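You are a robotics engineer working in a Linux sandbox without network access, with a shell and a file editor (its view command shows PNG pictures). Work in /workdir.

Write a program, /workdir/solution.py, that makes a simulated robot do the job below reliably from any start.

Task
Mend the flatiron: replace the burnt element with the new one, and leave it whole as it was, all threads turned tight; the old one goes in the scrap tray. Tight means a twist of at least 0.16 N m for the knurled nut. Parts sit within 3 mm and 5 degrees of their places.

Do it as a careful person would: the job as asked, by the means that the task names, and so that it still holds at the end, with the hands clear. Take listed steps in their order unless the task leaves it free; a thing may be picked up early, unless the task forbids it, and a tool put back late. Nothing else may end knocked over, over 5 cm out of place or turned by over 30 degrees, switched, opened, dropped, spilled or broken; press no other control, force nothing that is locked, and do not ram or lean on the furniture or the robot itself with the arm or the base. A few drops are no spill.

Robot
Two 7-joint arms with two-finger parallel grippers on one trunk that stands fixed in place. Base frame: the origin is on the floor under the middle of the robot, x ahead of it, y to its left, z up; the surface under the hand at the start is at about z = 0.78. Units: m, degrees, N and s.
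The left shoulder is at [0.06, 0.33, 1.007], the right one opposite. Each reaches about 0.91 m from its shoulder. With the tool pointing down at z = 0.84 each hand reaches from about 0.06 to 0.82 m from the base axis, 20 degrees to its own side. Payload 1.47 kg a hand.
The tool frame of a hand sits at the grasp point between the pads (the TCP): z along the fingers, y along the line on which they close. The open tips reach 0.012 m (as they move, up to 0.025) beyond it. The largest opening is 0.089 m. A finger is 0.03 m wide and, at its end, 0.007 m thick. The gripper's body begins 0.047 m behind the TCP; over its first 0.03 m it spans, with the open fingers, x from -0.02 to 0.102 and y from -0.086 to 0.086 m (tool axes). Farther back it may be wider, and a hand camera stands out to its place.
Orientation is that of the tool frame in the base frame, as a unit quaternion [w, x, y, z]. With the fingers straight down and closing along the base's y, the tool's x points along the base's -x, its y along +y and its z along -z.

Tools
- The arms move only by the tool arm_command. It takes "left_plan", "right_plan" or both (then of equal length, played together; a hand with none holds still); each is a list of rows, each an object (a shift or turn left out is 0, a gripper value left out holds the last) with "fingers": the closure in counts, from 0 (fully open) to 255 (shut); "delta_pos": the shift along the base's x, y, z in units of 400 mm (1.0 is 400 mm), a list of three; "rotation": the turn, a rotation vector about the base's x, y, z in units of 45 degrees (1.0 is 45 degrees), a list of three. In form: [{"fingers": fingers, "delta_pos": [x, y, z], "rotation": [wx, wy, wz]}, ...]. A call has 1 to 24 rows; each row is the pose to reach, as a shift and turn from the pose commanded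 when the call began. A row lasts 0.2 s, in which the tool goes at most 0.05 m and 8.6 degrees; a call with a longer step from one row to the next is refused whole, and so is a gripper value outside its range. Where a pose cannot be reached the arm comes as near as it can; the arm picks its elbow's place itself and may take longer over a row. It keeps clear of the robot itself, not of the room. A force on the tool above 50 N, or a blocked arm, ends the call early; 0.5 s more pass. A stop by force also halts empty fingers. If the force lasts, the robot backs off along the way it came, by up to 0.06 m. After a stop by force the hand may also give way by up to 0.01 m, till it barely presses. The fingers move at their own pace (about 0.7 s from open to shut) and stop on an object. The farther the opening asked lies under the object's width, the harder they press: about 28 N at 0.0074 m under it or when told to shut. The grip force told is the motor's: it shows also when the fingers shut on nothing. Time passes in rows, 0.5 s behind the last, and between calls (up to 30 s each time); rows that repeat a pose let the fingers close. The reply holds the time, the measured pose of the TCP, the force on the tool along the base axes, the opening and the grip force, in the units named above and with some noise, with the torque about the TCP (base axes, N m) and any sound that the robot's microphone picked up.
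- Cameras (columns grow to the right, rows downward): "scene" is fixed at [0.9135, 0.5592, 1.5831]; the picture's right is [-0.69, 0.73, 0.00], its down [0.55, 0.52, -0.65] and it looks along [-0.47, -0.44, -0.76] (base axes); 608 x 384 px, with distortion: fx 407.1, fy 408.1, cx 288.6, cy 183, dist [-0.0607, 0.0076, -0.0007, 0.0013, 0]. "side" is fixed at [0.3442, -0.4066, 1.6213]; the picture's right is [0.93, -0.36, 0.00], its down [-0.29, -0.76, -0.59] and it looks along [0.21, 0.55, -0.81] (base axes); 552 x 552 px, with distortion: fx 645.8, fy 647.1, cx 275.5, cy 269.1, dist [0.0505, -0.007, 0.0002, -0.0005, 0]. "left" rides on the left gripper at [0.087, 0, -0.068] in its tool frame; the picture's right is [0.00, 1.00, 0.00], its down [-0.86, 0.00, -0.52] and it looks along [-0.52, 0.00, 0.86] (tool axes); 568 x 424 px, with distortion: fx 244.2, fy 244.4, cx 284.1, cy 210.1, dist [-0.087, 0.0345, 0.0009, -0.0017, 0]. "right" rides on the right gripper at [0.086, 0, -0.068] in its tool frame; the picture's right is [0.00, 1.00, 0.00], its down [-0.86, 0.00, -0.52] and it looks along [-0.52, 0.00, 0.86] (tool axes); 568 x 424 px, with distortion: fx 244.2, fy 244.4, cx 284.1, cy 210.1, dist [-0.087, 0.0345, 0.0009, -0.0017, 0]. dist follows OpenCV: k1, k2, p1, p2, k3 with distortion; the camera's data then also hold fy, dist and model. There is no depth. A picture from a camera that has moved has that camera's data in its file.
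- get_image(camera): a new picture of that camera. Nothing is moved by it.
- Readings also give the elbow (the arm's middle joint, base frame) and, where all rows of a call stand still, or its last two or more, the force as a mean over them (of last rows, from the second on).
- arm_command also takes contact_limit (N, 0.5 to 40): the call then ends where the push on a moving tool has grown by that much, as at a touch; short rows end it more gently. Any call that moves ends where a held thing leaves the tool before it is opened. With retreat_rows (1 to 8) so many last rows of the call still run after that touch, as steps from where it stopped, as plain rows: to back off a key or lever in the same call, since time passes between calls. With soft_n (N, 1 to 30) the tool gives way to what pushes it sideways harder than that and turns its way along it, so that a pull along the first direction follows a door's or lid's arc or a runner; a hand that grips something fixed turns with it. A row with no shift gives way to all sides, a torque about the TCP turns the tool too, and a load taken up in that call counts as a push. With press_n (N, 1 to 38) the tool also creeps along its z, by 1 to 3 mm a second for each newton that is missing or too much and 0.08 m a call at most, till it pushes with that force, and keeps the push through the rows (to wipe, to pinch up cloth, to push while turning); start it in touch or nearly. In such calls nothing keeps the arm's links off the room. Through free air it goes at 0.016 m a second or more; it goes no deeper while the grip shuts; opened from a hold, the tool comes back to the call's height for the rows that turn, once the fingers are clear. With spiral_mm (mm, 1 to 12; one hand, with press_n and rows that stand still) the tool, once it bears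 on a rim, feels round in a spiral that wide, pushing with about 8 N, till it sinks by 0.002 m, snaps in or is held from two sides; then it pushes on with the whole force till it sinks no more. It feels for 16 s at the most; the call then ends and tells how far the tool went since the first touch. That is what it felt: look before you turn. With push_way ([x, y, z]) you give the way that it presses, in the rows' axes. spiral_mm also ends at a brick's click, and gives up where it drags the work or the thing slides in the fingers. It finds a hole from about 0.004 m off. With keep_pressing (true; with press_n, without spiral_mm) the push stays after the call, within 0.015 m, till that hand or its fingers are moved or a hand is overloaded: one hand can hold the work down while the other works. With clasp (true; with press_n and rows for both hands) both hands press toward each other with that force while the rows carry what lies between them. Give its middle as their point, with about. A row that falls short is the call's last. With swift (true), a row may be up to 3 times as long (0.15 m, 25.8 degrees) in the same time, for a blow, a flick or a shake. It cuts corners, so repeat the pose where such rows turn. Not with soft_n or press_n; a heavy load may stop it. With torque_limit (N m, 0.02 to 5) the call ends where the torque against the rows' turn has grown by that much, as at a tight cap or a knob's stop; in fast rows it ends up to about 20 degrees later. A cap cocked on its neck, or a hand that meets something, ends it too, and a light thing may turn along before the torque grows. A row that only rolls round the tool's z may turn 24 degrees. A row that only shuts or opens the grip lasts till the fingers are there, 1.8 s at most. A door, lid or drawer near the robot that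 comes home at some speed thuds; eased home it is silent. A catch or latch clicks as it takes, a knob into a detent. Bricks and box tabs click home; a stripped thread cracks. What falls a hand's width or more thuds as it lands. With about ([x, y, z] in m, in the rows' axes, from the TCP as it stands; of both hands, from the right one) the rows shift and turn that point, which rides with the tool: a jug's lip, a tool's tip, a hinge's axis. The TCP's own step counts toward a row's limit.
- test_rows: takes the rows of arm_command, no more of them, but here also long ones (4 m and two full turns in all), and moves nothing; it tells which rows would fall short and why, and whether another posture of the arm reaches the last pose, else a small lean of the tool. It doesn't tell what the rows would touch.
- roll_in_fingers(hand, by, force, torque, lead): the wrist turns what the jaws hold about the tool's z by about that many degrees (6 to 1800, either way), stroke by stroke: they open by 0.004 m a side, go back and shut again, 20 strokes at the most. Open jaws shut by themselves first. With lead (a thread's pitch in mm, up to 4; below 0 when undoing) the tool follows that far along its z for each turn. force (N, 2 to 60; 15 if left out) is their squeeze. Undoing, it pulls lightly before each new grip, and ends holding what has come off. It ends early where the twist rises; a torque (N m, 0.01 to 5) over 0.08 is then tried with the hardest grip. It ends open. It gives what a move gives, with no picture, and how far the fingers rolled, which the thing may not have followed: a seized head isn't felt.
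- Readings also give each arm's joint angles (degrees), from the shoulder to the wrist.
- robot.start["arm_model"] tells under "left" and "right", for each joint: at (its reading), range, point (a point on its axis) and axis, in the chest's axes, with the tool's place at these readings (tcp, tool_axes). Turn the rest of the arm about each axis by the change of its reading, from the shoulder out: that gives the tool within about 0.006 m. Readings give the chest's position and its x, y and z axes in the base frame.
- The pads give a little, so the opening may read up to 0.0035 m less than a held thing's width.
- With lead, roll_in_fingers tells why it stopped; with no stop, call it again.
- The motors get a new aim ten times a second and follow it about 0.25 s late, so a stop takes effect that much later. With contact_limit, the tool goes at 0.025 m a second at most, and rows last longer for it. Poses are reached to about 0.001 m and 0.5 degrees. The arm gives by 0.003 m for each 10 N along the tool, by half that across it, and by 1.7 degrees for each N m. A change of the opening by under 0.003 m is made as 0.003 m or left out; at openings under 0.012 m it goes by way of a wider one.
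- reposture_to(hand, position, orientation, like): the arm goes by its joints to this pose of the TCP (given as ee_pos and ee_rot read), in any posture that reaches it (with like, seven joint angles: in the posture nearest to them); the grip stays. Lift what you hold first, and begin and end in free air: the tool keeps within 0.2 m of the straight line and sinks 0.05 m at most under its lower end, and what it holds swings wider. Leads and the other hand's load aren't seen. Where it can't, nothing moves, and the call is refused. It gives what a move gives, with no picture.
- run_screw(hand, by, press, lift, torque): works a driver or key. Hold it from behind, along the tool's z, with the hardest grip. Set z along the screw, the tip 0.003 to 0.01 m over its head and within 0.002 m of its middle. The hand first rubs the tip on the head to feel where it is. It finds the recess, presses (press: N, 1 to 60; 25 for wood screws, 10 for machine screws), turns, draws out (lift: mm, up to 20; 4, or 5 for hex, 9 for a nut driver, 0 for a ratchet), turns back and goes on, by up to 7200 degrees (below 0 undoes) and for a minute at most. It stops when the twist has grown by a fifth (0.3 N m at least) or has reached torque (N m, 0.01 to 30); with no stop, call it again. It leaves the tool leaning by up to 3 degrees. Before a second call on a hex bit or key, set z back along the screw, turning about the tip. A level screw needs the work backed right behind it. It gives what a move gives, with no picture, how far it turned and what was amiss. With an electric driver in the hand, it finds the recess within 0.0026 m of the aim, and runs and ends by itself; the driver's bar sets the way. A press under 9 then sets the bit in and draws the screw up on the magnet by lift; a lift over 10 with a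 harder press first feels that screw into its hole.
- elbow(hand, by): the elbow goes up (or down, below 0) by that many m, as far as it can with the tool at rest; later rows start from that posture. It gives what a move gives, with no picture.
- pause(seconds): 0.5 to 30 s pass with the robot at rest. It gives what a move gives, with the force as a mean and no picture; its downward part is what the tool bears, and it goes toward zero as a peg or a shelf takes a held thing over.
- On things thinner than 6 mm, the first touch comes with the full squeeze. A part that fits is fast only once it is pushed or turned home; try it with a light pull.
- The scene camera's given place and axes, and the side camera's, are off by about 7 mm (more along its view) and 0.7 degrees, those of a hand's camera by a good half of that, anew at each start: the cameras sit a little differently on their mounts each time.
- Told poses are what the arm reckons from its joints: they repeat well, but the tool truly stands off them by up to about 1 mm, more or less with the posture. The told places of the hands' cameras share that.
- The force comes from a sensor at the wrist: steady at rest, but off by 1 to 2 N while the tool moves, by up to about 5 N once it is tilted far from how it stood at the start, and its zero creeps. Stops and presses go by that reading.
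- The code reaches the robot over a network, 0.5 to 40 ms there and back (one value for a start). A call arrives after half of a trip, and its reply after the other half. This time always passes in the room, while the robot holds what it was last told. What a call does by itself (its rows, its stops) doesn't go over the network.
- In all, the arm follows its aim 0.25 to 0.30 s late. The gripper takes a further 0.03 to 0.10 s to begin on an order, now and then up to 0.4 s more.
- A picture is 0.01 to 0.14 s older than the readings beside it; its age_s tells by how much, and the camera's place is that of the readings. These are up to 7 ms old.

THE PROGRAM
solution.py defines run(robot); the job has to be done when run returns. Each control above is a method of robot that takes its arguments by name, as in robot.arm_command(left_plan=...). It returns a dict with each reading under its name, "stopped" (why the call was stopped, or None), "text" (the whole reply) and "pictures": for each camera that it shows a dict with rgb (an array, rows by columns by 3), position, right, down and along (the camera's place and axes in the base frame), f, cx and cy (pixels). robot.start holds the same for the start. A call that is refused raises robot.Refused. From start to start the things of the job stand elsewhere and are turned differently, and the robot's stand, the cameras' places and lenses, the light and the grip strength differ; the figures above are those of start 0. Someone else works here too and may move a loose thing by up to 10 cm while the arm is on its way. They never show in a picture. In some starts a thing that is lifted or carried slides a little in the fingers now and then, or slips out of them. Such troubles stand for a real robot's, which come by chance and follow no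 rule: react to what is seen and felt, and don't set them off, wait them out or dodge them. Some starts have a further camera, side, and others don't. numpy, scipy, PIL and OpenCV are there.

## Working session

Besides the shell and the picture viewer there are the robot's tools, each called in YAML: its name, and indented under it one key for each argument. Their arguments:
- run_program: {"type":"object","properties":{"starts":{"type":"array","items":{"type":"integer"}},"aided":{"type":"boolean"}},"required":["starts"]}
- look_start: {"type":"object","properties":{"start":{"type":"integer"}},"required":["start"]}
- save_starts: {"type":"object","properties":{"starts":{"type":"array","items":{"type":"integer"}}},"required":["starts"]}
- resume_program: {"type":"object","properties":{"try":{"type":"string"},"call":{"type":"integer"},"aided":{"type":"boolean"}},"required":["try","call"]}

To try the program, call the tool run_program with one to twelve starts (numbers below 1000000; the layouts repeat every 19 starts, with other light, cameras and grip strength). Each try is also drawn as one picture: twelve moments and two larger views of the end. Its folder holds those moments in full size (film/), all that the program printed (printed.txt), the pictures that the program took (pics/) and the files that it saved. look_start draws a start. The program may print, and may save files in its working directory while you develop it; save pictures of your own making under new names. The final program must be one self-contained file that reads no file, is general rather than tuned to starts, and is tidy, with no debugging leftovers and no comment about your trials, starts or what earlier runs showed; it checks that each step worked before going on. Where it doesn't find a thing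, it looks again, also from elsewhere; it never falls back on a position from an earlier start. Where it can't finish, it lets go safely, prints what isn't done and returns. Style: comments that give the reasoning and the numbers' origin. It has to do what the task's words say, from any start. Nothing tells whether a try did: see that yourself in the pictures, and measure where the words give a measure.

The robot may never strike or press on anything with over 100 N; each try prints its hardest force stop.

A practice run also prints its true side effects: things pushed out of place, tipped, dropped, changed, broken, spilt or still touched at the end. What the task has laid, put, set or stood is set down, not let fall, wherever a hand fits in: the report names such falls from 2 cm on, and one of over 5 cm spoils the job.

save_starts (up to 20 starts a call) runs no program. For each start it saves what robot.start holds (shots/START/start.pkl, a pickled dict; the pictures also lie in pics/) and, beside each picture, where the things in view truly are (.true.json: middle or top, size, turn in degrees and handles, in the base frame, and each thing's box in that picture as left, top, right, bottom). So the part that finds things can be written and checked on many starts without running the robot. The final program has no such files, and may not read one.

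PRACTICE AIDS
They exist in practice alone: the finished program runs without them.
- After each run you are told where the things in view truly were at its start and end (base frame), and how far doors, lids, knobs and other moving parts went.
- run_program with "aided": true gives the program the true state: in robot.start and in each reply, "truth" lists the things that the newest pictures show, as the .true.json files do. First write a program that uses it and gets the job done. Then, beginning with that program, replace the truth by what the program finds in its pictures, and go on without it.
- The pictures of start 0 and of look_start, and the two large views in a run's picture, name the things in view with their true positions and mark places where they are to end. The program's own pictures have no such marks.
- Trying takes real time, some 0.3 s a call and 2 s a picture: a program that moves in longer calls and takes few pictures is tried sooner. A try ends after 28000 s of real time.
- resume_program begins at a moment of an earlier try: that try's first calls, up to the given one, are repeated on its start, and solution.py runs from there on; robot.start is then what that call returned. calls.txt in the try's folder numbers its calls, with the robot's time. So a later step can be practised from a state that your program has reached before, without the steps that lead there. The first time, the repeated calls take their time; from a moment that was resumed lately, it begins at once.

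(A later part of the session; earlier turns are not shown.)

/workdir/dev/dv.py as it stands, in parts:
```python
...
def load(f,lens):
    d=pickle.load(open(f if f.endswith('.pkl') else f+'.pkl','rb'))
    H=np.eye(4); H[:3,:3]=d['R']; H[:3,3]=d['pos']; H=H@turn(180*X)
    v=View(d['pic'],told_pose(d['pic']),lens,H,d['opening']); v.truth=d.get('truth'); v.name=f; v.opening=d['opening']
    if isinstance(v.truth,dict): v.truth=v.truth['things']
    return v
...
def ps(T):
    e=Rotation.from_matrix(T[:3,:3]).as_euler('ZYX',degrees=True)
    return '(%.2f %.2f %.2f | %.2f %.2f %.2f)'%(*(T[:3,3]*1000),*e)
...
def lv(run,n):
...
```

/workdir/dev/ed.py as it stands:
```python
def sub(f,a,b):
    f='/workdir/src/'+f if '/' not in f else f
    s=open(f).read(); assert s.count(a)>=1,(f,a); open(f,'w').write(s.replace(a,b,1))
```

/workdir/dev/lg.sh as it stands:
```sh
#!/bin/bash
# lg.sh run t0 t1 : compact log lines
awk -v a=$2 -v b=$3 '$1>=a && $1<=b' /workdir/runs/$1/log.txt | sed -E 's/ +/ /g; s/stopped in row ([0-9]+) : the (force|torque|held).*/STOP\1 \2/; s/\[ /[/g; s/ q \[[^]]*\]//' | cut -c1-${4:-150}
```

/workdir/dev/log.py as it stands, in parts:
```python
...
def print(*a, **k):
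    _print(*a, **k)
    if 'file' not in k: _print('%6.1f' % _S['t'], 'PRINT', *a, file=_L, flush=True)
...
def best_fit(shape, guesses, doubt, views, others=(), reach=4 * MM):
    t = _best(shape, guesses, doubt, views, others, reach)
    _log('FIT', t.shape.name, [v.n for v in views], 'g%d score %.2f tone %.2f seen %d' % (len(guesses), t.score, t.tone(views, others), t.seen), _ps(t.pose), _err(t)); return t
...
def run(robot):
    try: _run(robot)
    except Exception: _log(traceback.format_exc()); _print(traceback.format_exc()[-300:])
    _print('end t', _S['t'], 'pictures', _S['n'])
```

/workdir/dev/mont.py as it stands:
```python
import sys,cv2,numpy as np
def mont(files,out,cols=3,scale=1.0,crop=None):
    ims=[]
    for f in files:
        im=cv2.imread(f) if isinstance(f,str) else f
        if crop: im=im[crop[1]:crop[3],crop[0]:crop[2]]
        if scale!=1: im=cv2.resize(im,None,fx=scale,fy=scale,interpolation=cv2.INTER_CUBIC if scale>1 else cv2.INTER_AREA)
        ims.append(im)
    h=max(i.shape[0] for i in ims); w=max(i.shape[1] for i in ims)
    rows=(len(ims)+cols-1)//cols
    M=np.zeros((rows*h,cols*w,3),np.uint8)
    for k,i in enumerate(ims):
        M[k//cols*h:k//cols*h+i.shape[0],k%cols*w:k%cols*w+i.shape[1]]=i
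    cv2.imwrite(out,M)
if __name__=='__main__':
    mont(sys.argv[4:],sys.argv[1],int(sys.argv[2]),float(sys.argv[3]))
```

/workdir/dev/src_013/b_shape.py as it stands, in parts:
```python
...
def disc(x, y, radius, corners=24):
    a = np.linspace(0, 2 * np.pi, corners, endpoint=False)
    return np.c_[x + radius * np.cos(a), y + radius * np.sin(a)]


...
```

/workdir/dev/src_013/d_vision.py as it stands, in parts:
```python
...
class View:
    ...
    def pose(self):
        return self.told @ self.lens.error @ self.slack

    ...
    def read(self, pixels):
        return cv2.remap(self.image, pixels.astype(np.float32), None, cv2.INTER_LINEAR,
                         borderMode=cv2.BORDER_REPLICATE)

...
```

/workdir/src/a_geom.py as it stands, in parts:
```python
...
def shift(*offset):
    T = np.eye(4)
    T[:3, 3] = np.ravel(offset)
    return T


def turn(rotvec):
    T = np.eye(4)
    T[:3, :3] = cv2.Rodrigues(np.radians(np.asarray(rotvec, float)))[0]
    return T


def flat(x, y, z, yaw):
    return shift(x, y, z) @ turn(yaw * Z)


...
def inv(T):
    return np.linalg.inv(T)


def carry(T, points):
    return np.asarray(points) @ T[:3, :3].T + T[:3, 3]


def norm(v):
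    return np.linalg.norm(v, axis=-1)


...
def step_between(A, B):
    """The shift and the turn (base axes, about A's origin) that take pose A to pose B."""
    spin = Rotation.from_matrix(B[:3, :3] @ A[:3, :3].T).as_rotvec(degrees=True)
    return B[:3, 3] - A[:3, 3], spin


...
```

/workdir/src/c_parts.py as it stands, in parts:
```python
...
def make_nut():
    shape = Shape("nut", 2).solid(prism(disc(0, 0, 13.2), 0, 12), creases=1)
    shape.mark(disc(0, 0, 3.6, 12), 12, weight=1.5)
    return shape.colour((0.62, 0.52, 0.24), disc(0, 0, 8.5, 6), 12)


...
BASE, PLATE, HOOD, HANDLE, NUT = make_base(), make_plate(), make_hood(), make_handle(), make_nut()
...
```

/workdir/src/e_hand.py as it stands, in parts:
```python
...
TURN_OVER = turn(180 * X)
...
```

```bash
cd /workdir; awk '$1>=233 && $1<=240' runs/016_start6/log.txt | grep -E " \. " | sed -E 's/ +/ /g' | cut -c1-260; grep -n -E "^ *(9[0-9]|10[0-9]) " runs/016_start6/calls.txt | head -5 | cut -c1-200; echo; grep -H -E "left the tool|held thing" runs/*/log.txt | sed -E 's/ +/ /g' | cut -c1-200; ls runs; nproc
```

```text
 233.8 . (690.2 88.7 949.1 | 138.9 0.3 0.0) lag [-0.1 -0.5 -0.4] F [0.1 0.3 0. ] tz 0.0 op 26.0 28.3 q [ 42 -46 146] 
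 236.7 . (715.3 259.1 933.5 | 60.8 -0.1 0.1) lag [ 40.3 -250.9 -16. ] F [2.8 0.4 0. ] tz 0.04 op 0.0 22.3 q [ 26 -35 56] stopped : the held thing left the tool; the commanded pose is now the measured one heard: thud
 238.1 . (716.0 260.3 933.4 | 61.4 -0.1 0.4) lag [ 0.7 1.2 -0.1] F [0. 0.5 0.4] tz 0.0 op 54.7 0.1 q [ 26 -35 56] 
 239.0 . (715.4 260.6 950.4 | 61.5 -0.1 0.4) lag [0.1 1.5 0.4] F [ 0.6 -0.1 0.3] tz -0.01 op 54.7 0.1 q [ 25 -35 56] 
 240.0 . (715.6 260.0 949.8 | 61.4 -0.1 0.4) lag [ 0.3 0.9 -0.2] F [0. 0. 0.6] tz 0.0 op 54.7 0.1 q [ 25 -35 56] 
90:90 230.3 s arm_command
91:91 232.3 s arm_command
92:92 233.8 s arm_command
93:93 236.7 s reposture_to
94:94 238.1 s arm_command

runs/013_start0/log.txt: 505.8 . (576.9 398.6 859.4 | 175.1 4.2 6.2) lag [-0.2 0. 0.1] F [ 0.1 -0.5 0.3] tz -0.01 op 0.0 17.9 q [-10 0 158] stopped in row 8 : the held thing left the tool; the command
runs/016_start6/log.txt: 236.7 . (715.3 259.1 933.5 | 60.8 -0.1 0.1) lag [ 40.3 -250.9 -16. ] F [2.8 0.4 0. ] tz 0.04 op 0.0 22.3 q [ 26 -35 56] stopped : the held thing left the tool; the commanded p
runs/016_start6/log.txt: 254.8 . (779.4 279.3 817.4 | 60.2 -24.8 0.9) lag [25.5 -1.7 0. ] F [0.2 0.4 0.7] tz 0.0 op 0.0 19.1 q [ 19 -15 79] stopped in row 6 : the held thing left the tool; the command
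002_start0
003_start0
004_start0
005_start0
006_start0
007_start0
008_start0
009_start0
010_start1
010_start10
010_start11
010_start13
010_start14
010_start16
010_start17
010_start2
010_start3
010_start5
010_start6
010_start9
011_start0
011_start1
011_start10
011_start13
012_start0
012_start1
012_start10
012_start13
013_start0
013_start1
013_start10
013_start13
014_start10
015_start2
015_start5
015_start6
015_start7
016_start2
016_start5
016_start6
016_start7
2
```

```bash
cd /workdir; cat > dev/mv.py <<'E'
"""mv.py run... : jumps of true poses of things that were not in the hand"""
import sys,glob,pickle,numpy as np
for r in sys.argv[1:]:
    last={}; out=[]
    for f in sorted(glob.glob(f'runs/{r}/v*.pkl')):
        d=pickle.load(open(f,'rb'))
        for u in d['truth']:
            if 'centre' not in u or 'nut' in u['name']: continue
            n=u['name']; c=np.array(u['centre']); y=u.get('yaw',0)
            if n in last and not any(k in n for k in ('hood','handle','plate','element')):
                dc=np.linalg.norm(c-last[n][0])
                if dc>0.006: out.append('%s t %.0f-%.0f %.0fmm %.0fdeg'%(n[:18],last[n][2],d['t'],dc*1000,(y-last[n][1]+180)%360-180))
            last[n]=(c,y,d['t'])
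    print(r,'; '.join(out))
print(list(last))
E
python3 dev/mv.py 013_start0 013_start1 013_start10 013_start13 016_start2 016_start5 016_start6 016_start7; grep -H -E "FIT.* g4 " runs/01[36]*/log.txt | awk '$2>45' | sed -E 's/ +/ /g' | cut -c1-160; dev/lg.sh 016_start2 138 175 | grep -v look
```

```text
013_start0 
013_start1 
013_start10 flatiron base t 58-75 27mm 0deg
013_start13 
016_start2 flatiron base t 72-88 17mm 0deg; flatiron base t 97-163 77mm -34deg; grey silicone mat t 97-163 32mm -6deg
016_start5 
016_start6 flatiron base t 67-82 16mm 0deg; flatiron base t 756-763 55mm 8deg
016_start7 
['flatiron base', 'new element', 'chrome hood', 'red flatiron handle', 'element rest', 'grey silicone mat', 'flatiron leaflet', 'scrap tray', 'plastic cup', 'measuring jug', 'pressure plate', 'burnt element']
runs/013_start0/log.txt: 280.9 FIT iron [21] g4 score 0.53 tone 0.67 seen 434 (538.9 179.2 784.1 | -91.6 0.0 0.0) ERR [-0.4 -0.8 0.1] yaw -0.6 tilt 0
runs/013_start0/log.txt: 357.2 FIT iron [28] g4 score 0.51 tone 0.57 seen 175 (538.3 179.9 784.1 | -91.6 0.0 0.0) ERR [-1. -0.1 0.1] yaw 0.4 tilt 0
runs/013_start0/log.txt: 423.4 FIT iron [33] g4 score 0.51 tone 0.55 seen 175 (537.9 179.8 784.0 | -91.6 0.0 0.0) ERR [-1.4 -0.2 -0. ] yaw 0.4 tilt 0
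runs/013_start0/log.txt: 488.3 FIT iron [38] g4 score 0.50 tone 0.58 seen 175 (537.9 179.8 784.0 | -91.7 0.0 0.0) ERR [-1.4 -0.1 0. ] yaw 0.3 tilt 0
runs/013_start0/log.txt: 514.6 FIT iron [40] g4 score 0.49 tone 0.53 seen 175 (538.0 179.6 784.0 | -91.7 0.0 0.0) ERR [-1.3 -0.3 -0. ] yaw 0.3 tilt 0
runs/013_start0/log.txt: 597.3 FIT iron [49] g4 score 0.53 tone 0.81 seen 434 (538.4 180.7 784.2 | -91.9 0.0 0.0) ERR [-1. 0.7 0.2] yaw 0.1 tilt 0
runs/013_start0/log.txt: 597.3 FIT iron [50] g4 score 0.53 tone 0.80 seen 434 (538.1 180.7 784.0 | -91.7 0.0 0.0) ERR [-1.2 0.7 0. ] yaw 0.3 tilt 0
runs/013_start0/log.txt: 823.5 FIT iron [73] g4 score 0.53 tone 0.48 seen 421 (538.8 180.8 783.9 | -91.9 0.0 0.0) ERR [ 0.5 -0.2 -0.1] yaw 0.1 tilt 0
runs/013_start1/log.txt: 283.4 FIT iron [21] g4 score 0.53 tone 0.67 seen 434 (665.6 186.6 784.1 | -80.9 0.0 0.0) ERR [ 0.2 -1.3 0.1] yaw 0.1 tilt 0
runs/013_start1/log.txt: 359.8 FIT iron [28] g4 score 0.53 tone 0.61 seen 175 (665.8 188.1 784.1 | -80.8 0.0 0.0) ERR [0.3 0.2 0.1] yaw 0.2 tilt 0
runs/013_start1/log.txt: 434.6 FIT iron [37] g4 score 0.53 tone 0.78 seen 434 (665.6 187.4 784.2 | -81.2 0.0 0.0) ERR [ 0.1 -0.5 0.2] yaw -0.2 tilt 0
runs/013_start1/log.txt: 439.6 FIT iron [38] g4 score 0.53 tone 0.76 seen 434 (665.6 187.5 784.2 | -81.1 0.0 0.0) ERR [ 0.2 -0.3 0.2] yaw -0.1 tilt 0
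runs/013_start1/log.txt: 611.4 FIT iron [55] g4 score 0.50 tone 0.50 seen 387 (666.0 187.4 784.0 | -81.9 0.0 0.0) ERR [ 0.4 -0.5 0. ] yaw -0.9 tilt 0
runs/013_start10/log.txt: 295.6 FIT iron [22] g4 score 0.53 tone 0.68 seen 434 (679.8 128.1 784.2 | -78.3 0.0 0.0) ERR [-0.2 -0.7 0.2] yaw -0.3 tilt 0
runs/013_start10/log.txt: 332.6 FIT scrap tray [25] g4 score 0.55 tone 0.50 seen 79 (746.2 -194.3 780.0 | 96.0 0.0 0.0) ERR [0.2 2.7 0. ] yaw -179.0 tilt 0
runs/013_start10/log.txt: 379.2 FIT iron [29] g4 score 0.50 tone 0.56 seen 175 (679.5 128.5 784.2 | -78.3 0.0 0.0) ERR [-0.5 -0.3 0.2] yaw -0.3 tilt 0
runs/013_start10/log.txt: 408.3 FIT iron [31] g4 score 0.52 tone 0.53 seen 175 (679.1 128.4 784.1 | -78.3 0.0 0.0) ERR [-0.9 -0.4 0.1] yaw -0.3 tilt 0
runs/013_start10/log.txt: 482.5 FIT iron [40] g4 score 0.54 tone 0.78 seen 434 (679.8 129.9 783.9 | -78.1 0.0 0.0) ERR [-0.1 2.1 -0.1] yaw -0.1 tilt 0
runs/013_start10/log.txt: 492.1 FIT hood [42] g4 score 0.55 tone 0.58 seen 120 (606.8 -68.1 779.2 | 90.3 0.6 -0.1) ERR [-0.3 -0.9 -0.9] yaw 0.3 tilt 0
runs/013_start13/log.txt: 354.5 FIT iron [28] g4 score 0.50 tone 0.57 seen 175 (592.1 97.8 784.0 | -95.6 0.0 0.0) ERR [ 1.1 -0.1 0. ] yaw 0.4 tilt 0
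runs/013_start13/log.txt: 423.9 FIT iron [34] g4 score 0.52 tone 0.59 seen 175 (591.7 98.1 784.0 | -95.7 0.0 0.0) ERR [0.7 0.2 0. ] yaw 0.3 tilt 0
runs/013_start13/log.txt: 481.9 FIT iron [39] g4 score 0.53 tone 0.59 seen 175 (592.2 99.1 784.0 | -95.6 0.0 0.0) ERR [ 1.3 1.2 -0. ] yaw 0.4 tilt 0
runs/013_start13/log.txt: 548.2 FIT iron [45] g4 score 0.52 tone 0.57 seen 175 (592.1 99.0 784.0 | -95.8 0.0 0.0) ERR [ 1.1 1.1 -0. ] yaw 0.2 tilt 0
runs/013_start13/log.txt: 615.7 FIT iron [51] g4 score 0.52 tone 0.57 seen 175 (592.3 99.5 784.0 | -95.7 0.0 0.0) ERR [ 1.3 0.6 -0. ] yaw 0.3 tilt 0
runs/013_start13/log.txt: 684.5 FIT iron [57] g4 score 0.51 tone 0.58 seen 175 (592.1 99.7 784.0 | -95.8 0.0 0.0) ERR [ 1.1 0.8 -0. ] yaw 0.2 tilt 0
runs/016_start6/log.txt: 240.0 FIT nut [14] g4 score 0.73 tone 0.66 seen 87 (809.8 287.3 779.6 | 60.8 0.3 0.9) ERR [-0.1 -0.7 -0.4] yaw 23.8 tilt 0
runs/016_start6/log.txt: 261.6 FIT nut [16] g4 score 0.79 tone 0.80 seen 90 (792.9 289.9 779.2 | 60.9 -0.9 1.1) ERR [ 1. -0.3 -0.8] yaw 26.9 tilt 0
runs/016_start6/log.txt: 366.7 FIT hood [26] g4 score 0.59 tone 0.59 seen 154 (631.4 392.6 775.1 | -99.9 1.1 0.5) ERR [ 0.5 2.9 -5.1] yaw 0.1 tilt 0
runs/016_start6/log.txt: 371.7 FIT iron [27] g4 score 0.50 tone 0.77 seen 450 (699.1 137.8 784.1 | -100.4 0.0 0.0) ERR [0.4 0.4 0.1] yaw -0.4 tilt 0
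runs/016_start6/log.txt: 574.3 FIT hood [47] g4 score 0.57 tone 0.62 seen 148 (595.5 402.1 771.8 | -103.4 2.1 -2.0) ERR [-2.2 5. -8.5] yaw -1.4 tilt 0
runs/016_start6/log.txt: 579.2 FIT hood [48] g4 score 0.65 tone 0.58 seen 154 (599.1 399.2 774.7 | -101.7 0.8 1.1) ERR [ 0.7 2.7 -5.4] yaw 0.3 tilt 0
runs/016_start6/log.txt: 653.2 FIT nut [58] g4 score 0.69 tone 0.93 seen 89 (709.8 304.1 778.1 | -59.9 1.7 0.8) ERR [-1.2 0.9 -1.9] yaw 168.1 tilt 0
runs/016_start7/log.txt: 287.8 FIT hood [20] g4 score 0.67 tone 0.58 seen 154 (549.3 325.3 775.0 | -109.7 0.6 0.3) ERR [ 0.9 3.2 -5.1] yaw 0.3 tilt 0
 141.8 . (716.5 265.0 920.1 | -166.0 0.3 0.0) lag [-0.1 0.2 0.2] F [-0.1 -0.2 0.4] tz 0.01 op 32.8 0.0 
 145.7 . (716.6 264.5 920.8 | 154.3 0.1 0.1) lag [0. -0.3 -0. ] F [2. -2.3 0.1] tz -0.02 op 26.1 27.7 
 149.4 . (716.0 264.8 920.4 | -165.8 0.1 -0.1) lag [-0.6 -0. -0.4] F [0.3 -0.6 0. ] tz 0.01 op 32.8 0.0 
 153.4 . (716.6 264.7 921.4 | 154.6 0.2 -0.1) lag [0. -0.1 -0.3] F [-0.2 -0.3 0.1] tz 0.0 op 26.1 28.1 
 155.3 . (716.3 264.7 931.5 | 154.5 0.3 -0.1) lag [-0.3 -0.1 -0.2] F [-0.3 0.4 -0.2] tz 0.0 op 26.1 28.4 
 156.9 . (716.1 264.9 949.5 | 154.5 0.3 -0.1) lag [-0.5 0.1 0. ] F [-0.2 -0.1 -0.4] tz 0.01 op 26.1 27.5 
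 156.9 LAY nut
 161.7 . (675.1 45.2 949.6 | -89.9 0.1 0.1) lag [0.1 0.2 0.1] F [-0.1 0. -0.6] tz 0.0 op 26.1 27.5 
 161.7 MEASURE_HOLD
 162.7 . (675.2 45.2 949.6 | -89.8 0.1 0.1) lag [0.2 0.2 0.1] F [-0.2 -0.1 -0.4] tz 0.0 op 26.1 27.7 
 162.7 FIT nut [11] g1 score 0.64 tone 0.49 seen 69 (675.4 46.1 922.0 | -89.9 0.6 0.2) ERR [0.4 1.1 -0. ] yaw 163.1 tilt 0
 162.7 => hold - nominal (-0.8 0.1 -0.1 | -0.0 0.4 -0.0) cpu 0.2
 164.4 . (674.6 44.3 837.3 | -89.8 -0.2 -0.2) lag [-0.3 -0.1 -0.3] F [0.1 0. -0.4] tz 0.0 op 26.1 27.7 
 166.2 . (675.4 44.4 820.2 | -89.8 -0.1 -0.2) lag [0.5 0. 7.6] F [-0.4 -0.4 0.8] tz 0.02 op 26.1 28.0 STOP6 force
 166.2 PRINT nut: something is in the way
 168.3 . (674.9 44.6 850.0 | -89.8 -0.2 -0.1) lag [-0.5 0.2 -0.2] F [-0.1 0. -0.5] tz 0.0 op 26.1 27.1 
 169.7 . (674.9 44.5 950.7 | -89.8 -0.2 -0.1) lag [-0.5 0.1 1.2] F [0. 0.3 -0.2] tz -0.01 op 26.1 27.8 
 169.7 LAY nut
 170.6 . (674.6 44.5 949.5 | -90.3 -0.6 0.2) lag [-0.4 -0.5 0. ] F [-0.3 -0.1 -0.5] tz 0.0 op 26.1 27.8 
 170.6 MEASURE_HOLD
 171.6 . (674.6 44.5 949.7 | -90.3 -0.6 0.2) lag [-0.4 -0.5 0.2] F [-0.3 -0.2 -0.5] tz 0.0 op 26.1 28.0 
 171.6 FIT nut [12] g1 score 0.62 tone 0.48 seen 74 (674.9 45.2 922.0 | -90.3 0.2 0.3) ERR [-0.1 1.2 -0. ] yaw 163.7 tilt 1
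 171.6 => hold - nominal (-1.0 0.2 -0.2 | -0.0 0.7 0.0) cpu 0.2
 174.0 . (674.2 44.5 838.7 | -90.3 -0.9 0.2) lag [-0.7 0.1 1. ] F [-0.5 0.1 -0.3] tz 0.0 op 26.1 27.8 
```

```bash
cd /workdir; awk '$1>=156 && $1<=162' runs/016_start2/log.txt | grep -E " \. " | sed -E 's/ +/ /g' | cut -c1-200; cat dev/dv.py dev/t9.py; ls dev; ls shots | head -30
```

```text
 156.9 . (716.1 264.9 949.5 | 154.5 0.3 -0.1) lag [-0.5 0.1 0. ] F [-0.2 -0.1 -0.4] tz 0.01 op 26.1 27.5 q [ 32 -51 144] 
 161.7 . (675.1 45.2 949.6 | -89.9 0.1 0.1) lag [0.1 0.2 0.1] F [-0.1 0. -0.6] tz 0.0 op 26.1 27.5 q [ 25 -1 -65] 
import pickle,glob,json,time,sys,os
sys.path.insert(0,'/workdir/dev')
for _f in sorted(glob.glob('/workdir/src/[a-g]_*.py')): exec(compile(open(_f).read(),_f,'exec'))
from mont import mont
np.set_printoptions(suppress=True,precision=3,linewidth=200)
def load(f,lens):
    d=pickle.load(open(f if f.endswith('.pkl') else f+'.pkl','rb'))
    H=np.eye(4); H[:3,:3]=d['R']; H[:3,3]=d['pos']; H=H@turn(180*X)
    v=View(d['pic'],told_pose(d['pic']),lens,H,d['opening']); v.truth=d.get('truth'); v.name=f; v.opening=d['opening']
    if isinstance(v.truth,dict): v.truth=v.truth['things']
    return v
def tr(v,name):
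    T=v.truth if hasattr(v,'truth') else v
    return [t for t in T if t['name']==name]
def ps(T):
    e=Rotation.from_matrix(T[:3,:3]).as_euler('ZYX',degrees=True)
    return '(%.2f %.2f %.2f | %.2f %.2f %.2f)'%(*(T[:3,3]*1000),*e)
def draw(v,things,sc=3,others=(),crop=True,pad=20):
    im=cv2.resize(v.image.astype(np.uint8)[...,::-1].copy(),None,fx=sc,fy=sc,interpolation=cv2.INTER_CUBIC); allp=[]
    for t in things:
        p,a,o,k,w=t.edges(v,[*things,*others])
        if not len(p): continue
        off,wd,cl,g=match_edges(v,p,a,o,k,0.4*MM); uv=v.project(p); allp.append(uv)
        for u,d,c in zip(uv,off,cl):
            col=(0,255,0) if abs(d)<0.5 and c>0.3 else (0,255,255) if abs(d)<1.2 and c>0.3 else (0,0,255)
            cv2.circle(im,tuple(np.round(((u+0.5)*sc-0.5)*16).astype(int)),18,col,-1,cv2.LINE_AA,4)
    if crop and allp:
        a=np.concatenate(allp); lo=np.maximum(a.min(0)-pad,0).astype(int)*sc; hi=(a.max(0)+pad).astype(int)*sc
        im=im[lo[1]:hi[1],lo[0]:hi[0]]
    return im
def ortho(v,T,x0,x1,y0,y1,z,res,grid=10):
    # part frame, mm. cols: x, rows: -y
    xs=np.arange(x0,x1,res); ys=np.arange(y1,y0,-res); Xg,Yg=np.meshgrid(xs,ys)
    P=carry(T,np.stack([Xg,Yg,np.full_like(Xg,z)],-1)*MM)
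    im=cv2.remap(v.image,v.project(P).astype(np.float32),None,cv2.INTER_CUBIC).clip(0,255).astype(np.uint8)[...,::-1].copy()
    if grid:
        for x in np.arange(np.ceil(x0/grid)*grid,x1,grid):
            for y in np.arange(np.ceil(y0/grid)*grid,y1,grid):
                cv2.circle(im,(int(round((x-x0)/res)),int(round((y1-y)/res))),3 if x%50==0 and y%50==0 else 1,(255,128,0),-1)
    return im
SH={s.name:s for s in (BASE,PLATE,HOOD,HANDLE,NUT,NEW,BURNT,TRAY,MAT)}
def lv(run,n):
    d=pickle.load(open('/workdir/runs/%s/v%03d.pkl'%(run,n),'rb')); p=dict(d['pic']); p['rgb']=cv2.imdecode(p['rgb'],1)
    lens=Lens(); lens.error=d['lens']; v=View(p,told_pose(p),lens,d['hand'],d['opening']); v.d=d; v.truth=d['truth']; v.n=n
    if 'told' in d: v.told=d['told']
    sh=Shape('iron').add(BASE,np.eye(4)); names=[n for n,_ in d['stack']]
    for n_,seat in d['stack'][names.index('hood') if 'hood' in names else 0:]: sh.add(SH[n_],seat)
    v.iron=Thing(sh,d['iron'],(3,3,.2,0,0,2)); v.aside=[Thing(SH[n_],T,(3,3,.5,.5,.5,3)) for n_,T in d['aside'] if not(d['held'] and n_==d['held'][0] and n_!='nut')]
    v.held=d['held'] and Thing(SH[d['held'][0]],d['hand']@d['held'][1],(3,.5,3,.7,4,1))
    return v
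# re-fit logged single views with the present models; error vs truth in the part's own axes
exec(open('dev/dv.py').read())
import re,collections
N={'iron': ('flatiron base', 9.5, 59), 'hood': ('chrome hood', 9.5, 20), 'handle': ('red flatiron handle', -9.5, 35), 'nut': ('knurled nut', 0, 6),'pressure plate': ('plate', 17.5, 10), 'new element': ('new element', 8.5, 8), 'burnt element': ('burnt', 8.5, 8)}
R=collections.defaultdict(list)
for run in sys.argv[1:]:
    L=open('runs/%s/log.txt'%run).read(); cnt={}
    for m in re.finditer(r'FIT ([a-z ]+) \[(\d+)\] g1 score ([\d.]+) .*?\(([-\d.]+) ([-\d.]+) ([-\d.]+) \| ([-\d.]+) ([-\d.]+) ([-\d.]+)\)',L):
        k,n=m.group(1),int(m.group(2)); x=[float(a) for a in m.groups()[3:]]; T=shift(np.array(x[:3])*MM); T[:3,:3]=Rotation.from_euler('ZYX',x[3:],degrees=True).as_matrix()
        if k not in N: continue
        v=lv(run,n); held=bool(v.d['held']) and v.d['held'][0]==k
        if k=='iron' and v.d['held']: continue
        key=(k,held,len(v.d['stack']) if k=='iron' else 0); cnt[key]=cnt.get(key,0)+1
        if cnt[key]>3: continue
        if k=='iron': t=best_fit(v.iron.shape,[T],v.iron.doubt,[v])
        elif held: t=best_fit(SH[k],[v.held.pose],{'nut': (3, 0.5, 0.5, 0.3, 1, 0), 'hood': (2, 0.5, 3, 0.7, 4, 4)}.get(k,IN_HAND),[v])
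        else: t=best_fit(SH[k],[T],ASKEW if 'element' in k else UPRIGHT,[v])
        nm,x,z=N[k]; c=carry(t.pose,[x*MM,0,z*MM]); u=min([u for u in v.truth if nm in u['name'] and 'centre' in u],key=lambda u:norm(c-u['centre']),default=None)
        if u: R[key].append(np.r_[(c-u['centre'])@t.pose[:3,:3]*1000,t.score])
for k in sorted(R): a=np.array(R[k]); print(k,len(a),'mean',a.mean(0).round(2),'sd',a.std(0).round(2),'min score %.2f'%a[:,3].min())
dv.py
e1.py
e2.py
e3.py
e4.py
e5.py
e6.py
e7.py
e8.py
e9.py
ed.py
lg.sh
lib0.py
log.py
mont.py
mv.py
o1.py
s1.py
shapefit.py
shapefit2.py
shapefit3.py
sm.sh
smoke.py
src_013
t1.py
t2.py
t3.py
t4.py
t5.py
t6.py
t7.py
t8.py
t9.py
vis0.py
x1.py
0
1
10
11
12
13
14
15
16
17
18
2
3
4
5
6
7
8
9
```

```bash
cd /workdir; cat > dev/t10.py <<'E'
exec(open('dev/dv.py').read())
from scipy.optimize import least_squares
S=pickle.load(open('shots/2/start.pkl','rb')); M=S['arm_model']['left']
print({k:(np.round(v,3).tolist() if k in('at','range') else '') for k,v in M.items()})
def fk(q):
    T=shift(M['tcp']); T[:3,:3]=np.array(M['tool_axes']).T
    for k in range(6,-1,-1):
        p=np.array(M['point'][k]); T=shift(p)@turn((q[k]-M['at'][k])*np.array(M['axis'][k]))@shift(-p)@T
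    C=shift(S['chest position']); C[:3,:3]=np.array(S['chest axes']).T
    return C@T@TURN_OVER
def ik(T,q3,q0):
    def r(q):
        a,b=step_between(fk(q),T); return np.r_[a*1000,b*5,(q[2]-q3)*5]
    s=least_squares(r,q0); return s.x
for A,qa,B,qb in [(flat(.7161,.2649,.9495,154.5),[32,50,-51,60,40,80,144],flat(.6751,.0452,.9496,-89.9),[25,45,-1,60,0,80,-65]),
                  (flat(.6902,.0887,.9491,138.9),[42,50,-46,60,40,80,146],flat(.675,.510,.9495,0),[-16,40,0,65,0,75,-16])]:
    a,b=ik(A,qa[2],qa),ik(B,qb[2],qb); print(a.round(),b.round())
    for s in np.linspace(0,1,9): print('  ',ps(fk(a+(b-a)*s)))
E
python3 dev/t10.py
```

```text
{'at': [72.58, -45.25, -40.65, 125.94, -27.56, 91.3, -139.22], 'range': [[-175.0, 175.0], [-116.0, 118.0], [-175.0, 175.0], [-3.0, 181.0], [-175.0, 175.0], [-95.0, 178.0], [-175.0, 175.0]], 'point': '', 'axis': '', 'slides': '', 'tcp': '', 'tool_axes': ''}
[ 32.  51. -51.  59.  37.  85. 144.] [ 25.  48.  -1.  50.   1.  82. -65.]
   (716.10 264.90 949.50 | 154.50 0.00 0.00)
   (711.75 238.07 937.84 | 123.95 -1.17 1.14)
   (707.07 210.69 929.59 | 93.32 -0.84 2.66)
   (702.14 182.93 924.72 | 62.69 0.64 3.41)
   (697.03 154.98 923.18 | 32.06 2.31 2.87)
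   (691.75 127.03 924.95 | 1.41 3.15 1.33)
   (686.34 99.27 929.98 | -29.19 2.69 -0.24)
   (680.80 71.92 938.22 | -59.63 1.30 -0.85)
   (675.10 45.20 949.60 | -89.90 -0.00 -0.00)
[ 41.  54. -46.  51.  35.  87. 146.] [-16.  36.   0.  70.   0.  74. -16.]
   (690.20 88.70 949.10 | 138.90 -0.00 0.00)
   (705.57 153.09 942.75 | 123.23 -0.19 1.15)
   (713.89 214.56 937.66 | 107.03 0.39 2.04)
   (716.38 272.61 934.20 | 90.33 1.40 2.31)
   (714.14 327.01 932.69 | 73.13 2.36 1.83)
   (708.16 377.76 933.34 | 55.44 2.77 0.81)
   (699.24 425.03 936.32 | 37.31 2.36 -0.22)
   (688.03 469.03 941.70 | 18.83 1.26 -0.65)
   (675.00 510.00 949.50 | 0.00 0.00 -0.00)
```

```bash
cd /workdir; cat > dev/t11.py <<'E'
# nut in hand: error for several doubts; iron's score at its known pose in in-hand views
exec(open('dev/dv.py').read())
import collections
runs=['013_start0','013_start1','013_start10','013_start13','016_start2','016_start5','016_start6','016_start7']
IS=collections.defaultdict(list)
for run in runs:
    rows=[]; seen=set()
    for f in sorted(glob.glob('runs/%s/v*.pkl'%run)):
        n=int(f[-7:-4]); d=pickle.load(open(f,'rb'))
        if not d['held']: continue
        v=lv(run,n); k=d['held'][0]
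        if norm((v.hand-v.iron.pose)[:2,3])<0.09 and v.hand[2,3]>0.945:
            t=best_fit(v.iron.shape,[v.iron.pose],v.iron.doubt,[v],[v.held]); 
            w=best_fit(v.iron.shape,[v.iron.pose@flat(.02,.025,0,10)],v.iron.doubt,[v],[v.held])
            IS[k].append((t.score,t.seen,norm((t.pose-v.iron.pose)[:3,3])*1000,w.score))
        if k!='nut' or not run.startswith('016') or v.hand[2,3]<0.945: continue
        u=min([u for u in v.truth if 'nut' in u['name'] and 'centre' in u],key=lambda u:norm(v.hand[:3,3]-u['centre']))
        tr_=carry(inv(v.hand),u['centre'])*1000+[0,0,21.5]; out=[]
        for db in [(3,.5,.5,.3,1,0),(3,.5,3,.3,1,0),(3,.5,3,.3,4,0)]:
            t=best_fit(NUT,[v.hand@shift(0,0,-.0275)],db,[v]); e=carry(inv(v.hand)@t.pose,[0,0,.006])*1000+[0,0,21.5]
            out.append('%5.1f %5.1f s%.2f'%(e[0],e[2],t.score))
        print(run,n,'true x %5.1f z %5.1f |'%(tr_[0],tr_[2]),' | '.join(out))
for k,a in IS.items(): a=np.array(a); print(k,len(a),'score min/mean %.2f %.2f seen %d..%d shift max %.1f wrong max %.2f'%(a[:,0].min(),a[:,0].mean(),a[:,1].min(),a[:,1].max(),a[:,2].max(),a[:,3].max()))
E
python3 dev/t11.py
```

```text
016_start2 11 true x   0.3 z  -0.1 |  -0.8  -0.1 s0.64 |  -1.1  -0.5 s0.63 |  -0.7   0.0 s0.62
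016_start2 12 true x   0.3 z  -0.2 |  -0.8  -0.1 s0.63 |  -1.1  -0.5 s0.64 |  -1.4  -0.7 s0.64
016_start2 13 true x   0.2 z   0.1 |  -0.7  -0.1 s0.64 |  -1.0  -0.4 s0.66 |  -1.1  -0.4 s0.64
016_start2 14 true x  -0.2 z   0.1 |  -0.8  -0.1 s0.61 |  -1.2  -0.6 s0.63 |  -1.4  -0.6 s0.62
016_start2 15 true x   0.2 z   0.0 |  -0.8  -0.1 s0.63 |  -1.1  -0.4 s0.64 |  -0.2   0.8 s0.63
016_start2 16 true x   0.3 z   0.1 |  -0.8  -0.0 s0.65 |  -0.9  -0.2 s0.64 |  -1.4  -0.7 s0.66
016_start2 17 true x  -0.3 z   0.2 |  -0.8  -0.1 s0.63 |  -1.0  -0.4 s0.63 |  -0.4   0.5 s0.63
016_start5 10 true x   1.0 z  -0.1 |  -1.3  -0.7 s0.75 |  -2.2  -1.7 s0.75 |  -1.7  -1.1 s0.75
016_start5 13 true x   0.5 z   0.0 |  -1.4  -0.2 s0.73 |  -2.1  -0.9 s0.74 |  -1.4  -0.0 s0.74
016_start5 50 true x   0.2 z   0.2 |  -1.6  -0.3 s0.79 |  -2.3  -1.0 s0.81 |  -2.4  -1.2 s0.82
016_start5 52 true x   0.9 z   1.0 |  -1.5  -0.3 s0.73 |  -2.3  -1.0 s0.74 |  -3.2  -2.0 s0.77
016_start5 55 true x   0.4 z   1.6 |  -2.2  -0.1 s0.81 |  -2.3  -0.3 s0.82 |  -2.5  -0.4 s0.82
016_start5 57 true x   1.0 z   0.9 |  -2.1  -0.0 s0.76 |  -2.1  -0.1 s0.76 |  -2.4  -0.3 s0.77
016_start5 60 true x   1.1 z   1.6 |  -2.2   0.1 s0.81 |  -2.0   0.4 s0.81 |  -2.2   0.2 s0.82
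016_start5 62 true x   0.9 z   2.2 |  -2.2   0.1 s0.76 |  -1.9   0.5 s0.76 |  -2.1   0.2 s0.77
016_start5 65 true x   0.4 z   1.4 |  -2.3   0.0 s0.83 |  -2.2   0.1 s0.83 |  -2.3  -0.0 s0.83
016_start5 67 true x   0.7 z   1.5 |  -2.2   0.0 s0.77 |  -2.1   0.2 s0.77 |  -2.4  -0.1 s0.78
016_start5 70 true x   0.4 z   2.2 |  -2.2   0.1 s0.81 |  -2.0   0.3 s0.80 |  -1.8   0.5 s0.81
016_start5 72 true x   1.2 z   1.7 |  -2.1   0.2 s0.77 |  -1.7   0.6 s0.77 |  -1.3   1.1 s0.79
016_start5 75 true x   0.7 z   1.8 |  -2.2   0.1 s0.81 |  -1.9   0.4 s0.81 |  -2.0   0.3 s0.81
016_start5 77 true x   0.8 z   2.0 |  -2.2   0.1 s0.76 |  -1.8   0.5 s0.76 |  -2.0   0.3 s0.76
016_start6 11 true x   0.1 z  -0.7 |  -1.3  -1.2 s0.78 |  -1.9  -1.9 s0.77 |  -1.5  -1.5 s0.78
016_start6 19 true x   1.0 z   1.2 |  -1.1  -0.1 s0.76 |  -1.4  -0.4 s0.77 |  -1.2  -0.2 s0.77
016_start6 60 true x   0.8 z  -5.2 |   3.8  -0.2 s0.51 |  -1.5  -6.3 s0.74 |  -1.3  -6.2 s0.74
016_start6 64 true x   0.6 z  -3.8 |   3.6  -0.3 s0.53 |  -1.3  -4.8 s0.73 |  -0.9  -4.4 s0.74
016_start6 67 true x  -1.5 z  -5.2 |   3.7  -0.3 s0.46 |  -3.7  -7.1 s0.73 |  -3.9  -7.3 s0.76
016_start6 75 true x  -1.5 z  -6.1 |   4.1  -0.1 s0.52 |  -3.2  -6.9 s0.58 |  -3.7  -7.7 s0.75
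016_start6 76 true x  -1.6 z  -6.8 |   4.1  -0.1 s0.51 |  -3.2  -6.9 s0.58 |  -3.8  -7.7 s0.74
016_start6 77 true x  -1.6 z  -6.4 |   4.1  -0.1 s0.51 |  -3.2  -6.9 s0.58 |  -4.3  -8.3 s0.76
016_start7 10 true x   0.0 z   0.1 |  -1.2  -0.7 s0.83 |  -1.8  -1.5 s0.84 |  -1.4  -1.0 s0.84
016_start7 13 true x   0.4 z  -0.0 |  -1.5  -0.8 s0.83 |  -2.1  -1.6 s0.84 |  -1.7  -1.1 s0.84
016_start7 50 true x   0.4 z   1.0 |  -1.3  -0.3 s0.83 |  -1.7  -0.8 s0.84 |  -1.4  -0.4 s0.85
016_start7 56 true x  -0.3 z  -0.1 |  -1.2  -0.2 s0.76 |  -1.7  -0.8 s0.76 |  -1.5  -0.6 s0.77
new element 14 score min/mean 0.00 0.00 seen 0..0 shift max 0.0 wrong max 0.00
pressure plate 6 score min/mean 0.00 0.52 seen 0..55 shift max 5.4 wrong max 0.14
hood 6 score min/mean 0.00 0.00 seen 0..0 shift max 0.0 wrong max 0.11
handle 74 score min/mean 0.39 0.67 seen 135..224 shift max 4.2 wrong max 0.24
nut 14 score min/mean 0.46 0.61 seen 238..411 shift max 2.2 wrong max 0.14
```

```bash
cd /workdir; cp -r src dev/src_016
cat > /tmp/e.py <<'E'
import sys; sys.path.insert(0,'dev')
from ed import sub
sub('src/c_parts.py','disc(0, 0, 13.2), 0, 12)','disc(0, 0, 12.95), 0, 12)')
E
python3 /tmp/e.py; python3 dev/t11.py | grep -v -E "start5 (6|7)" | head -28; python3 dev/t9.py 016_start5 016_start6 016_start7 016_start2 | grep nut
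```

```text
016_start2 11 true x   0.3 z  -0.1 |  -0.6   0.1 s0.61 |  -0.3   0.3 s0.61 |   0.0   0.7 s0.62
016_start2 12 true x   0.3 z  -0.2 |  -0.5   0.1 s0.60 |  -0.2   0.5 s0.60 |   0.1   0.8 s0.61
016_start2 13 true x   0.2 z   0.1 |  -0.4   0.1 s0.62 |  -0.0   0.6 s0.62 |   0.2   0.9 s0.62
016_start2 14 true x  -0.2 z   0.1 |  -0.6   0.0 s0.60 |  -0.3   0.4 s0.59 |   0.3   1.1 s0.61
016_start2 15 true x   0.2 z   0.0 |  -0.5   0.1 s0.60 |   0.1   0.9 s0.61 |   0.5   1.3 s0.62
016_start2 16 true x   0.3 z   0.1 |  -0.5   0.1 s0.62 |   0.1   0.9 s0.63 |   0.5   1.3 s0.63
016_start2 17 true x  -0.3 z   0.2 |  -0.5   0.1 s0.60 |   0.0   0.8 s0.61 |   0.4   1.2 s0.62
016_start5 10 true x   1.0 z  -0.1 |  -0.6  -0.1 s0.74 |  -0.8  -0.3 s0.74 |  -0.4   0.1 s0.75
016_start5 13 true x   0.5 z   0.0 |  -1.1   0.1 s0.72 |  -0.9   0.2 s0.73 |  -0.3   1.0 s0.73
016_start5 50 true x   0.2 z   0.2 |  -1.1   0.1 s0.78 |  -1.0   0.2 s0.78 |  -0.6   0.7 s0.79
016_start5 52 true x   0.9 z   1.0 |  -1.2   0.1 s0.72 |  -1.0   0.3 s0.73 |  -0.6   0.7 s0.74
016_start5 55 true x   0.4 z   1.6 |  -1.7   0.3 s0.79 |  -1.0   1.0 s0.79 |  -0.6   1.5 s0.80
016_start5 57 true x   1.0 z   0.9 |  -1.7   0.3 s0.73 |  -0.7   1.3 s0.75 |  -1.0   1.1 s0.76
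016_start6 11 true x   0.1 z  -0.7 |  -0.3  -0.2 s0.77 |  -0.8  -0.7 s0.77 |  -0.5  -0.3 s0.78
016_start6 19 true x   1.0 z   1.2 |  -0.7   0.2 s0.76 |  -0.2   0.8 s0.77 |  -0.1   0.9 s0.77
016_start6 60 true x   0.8 z  -5.2 |   4.0  -0.3 s0.56 |   0.3  -4.4 s0.73 |   0.4  -3.9 s0.71
016_start6 64 true x   0.6 z  -3.8 |   2.3  -0.2 s0.53 |  -0.2  -3.6 s0.74 |   0.1  -3.3 s0.74
016_start6 67 true x  -1.5 z  -5.2 |   3.0  -0.4 s0.58 |  -2.1  -5.1 s0.71 |  -2.5  -5.8 s0.74
016_start6 75 true x  -1.5 z  -6.1 |   4.0  -0.1 s0.52 |  -0.9  -4.1 s0.56 |  -2.6  -6.4 s0.75
016_start6 76 true x  -1.6 z  -6.8 |   4.1  -0.1 s0.51 |  -2.1  -5.7 s0.57 |  -2.6  -6.4 s0.75
016_start6 77 true x  -1.6 z  -6.4 |   4.0  -0.1 s0.52 |  -0.9  -4.1 s0.55 |  -2.6  -6.4 s0.76
016_start7 10 true x   0.0 z   0.1 |  -0.4  -0.1 s0.82 |  -0.6  -0.2 s0.82 |  -0.3   0.1 s0.82
016_start7 13 true x   0.4 z  -0.0 |  -0.6  -0.1 s0.82 |  -0.7  -0.1 s0.82 |  -0.5   0.1 s0.82
016_start7 50 true x   0.4 z   1.0 |  -0.8   0.2 s0.83 |  -0.5   0.5 s0.84 |  -0.3   0.7 s0.83
016_start7 56 true x  -0.3 z  -0.1 |  -0.8   0.1 s0.77 |  -0.5   0.4 s0.77 |  -0.3   0.5 s0.77
new element 14 score min/mean 0.00 0.00 seen 0..0 shift max 0.0 wrong max 0.00
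pressure plate 6 score min/mean 0.00 0.52 seen 0..55 shift max 5.4 wrong max 0.14
hood 6 score min/mean 0.00 0.00 seen 0..0 shift max 0.0 wrong max 0.11
('nut', False, 0) 9 mean [-4.69  1.01 13.74  0.7 ] sd [11.74  2.03 39.65  0.18] min score 0.20
('nut', True, 0) 12 mean [-0.71  0.15  0.29  0.72] sd [1.25 0.4  1.44 0.09] min score 0.56
```

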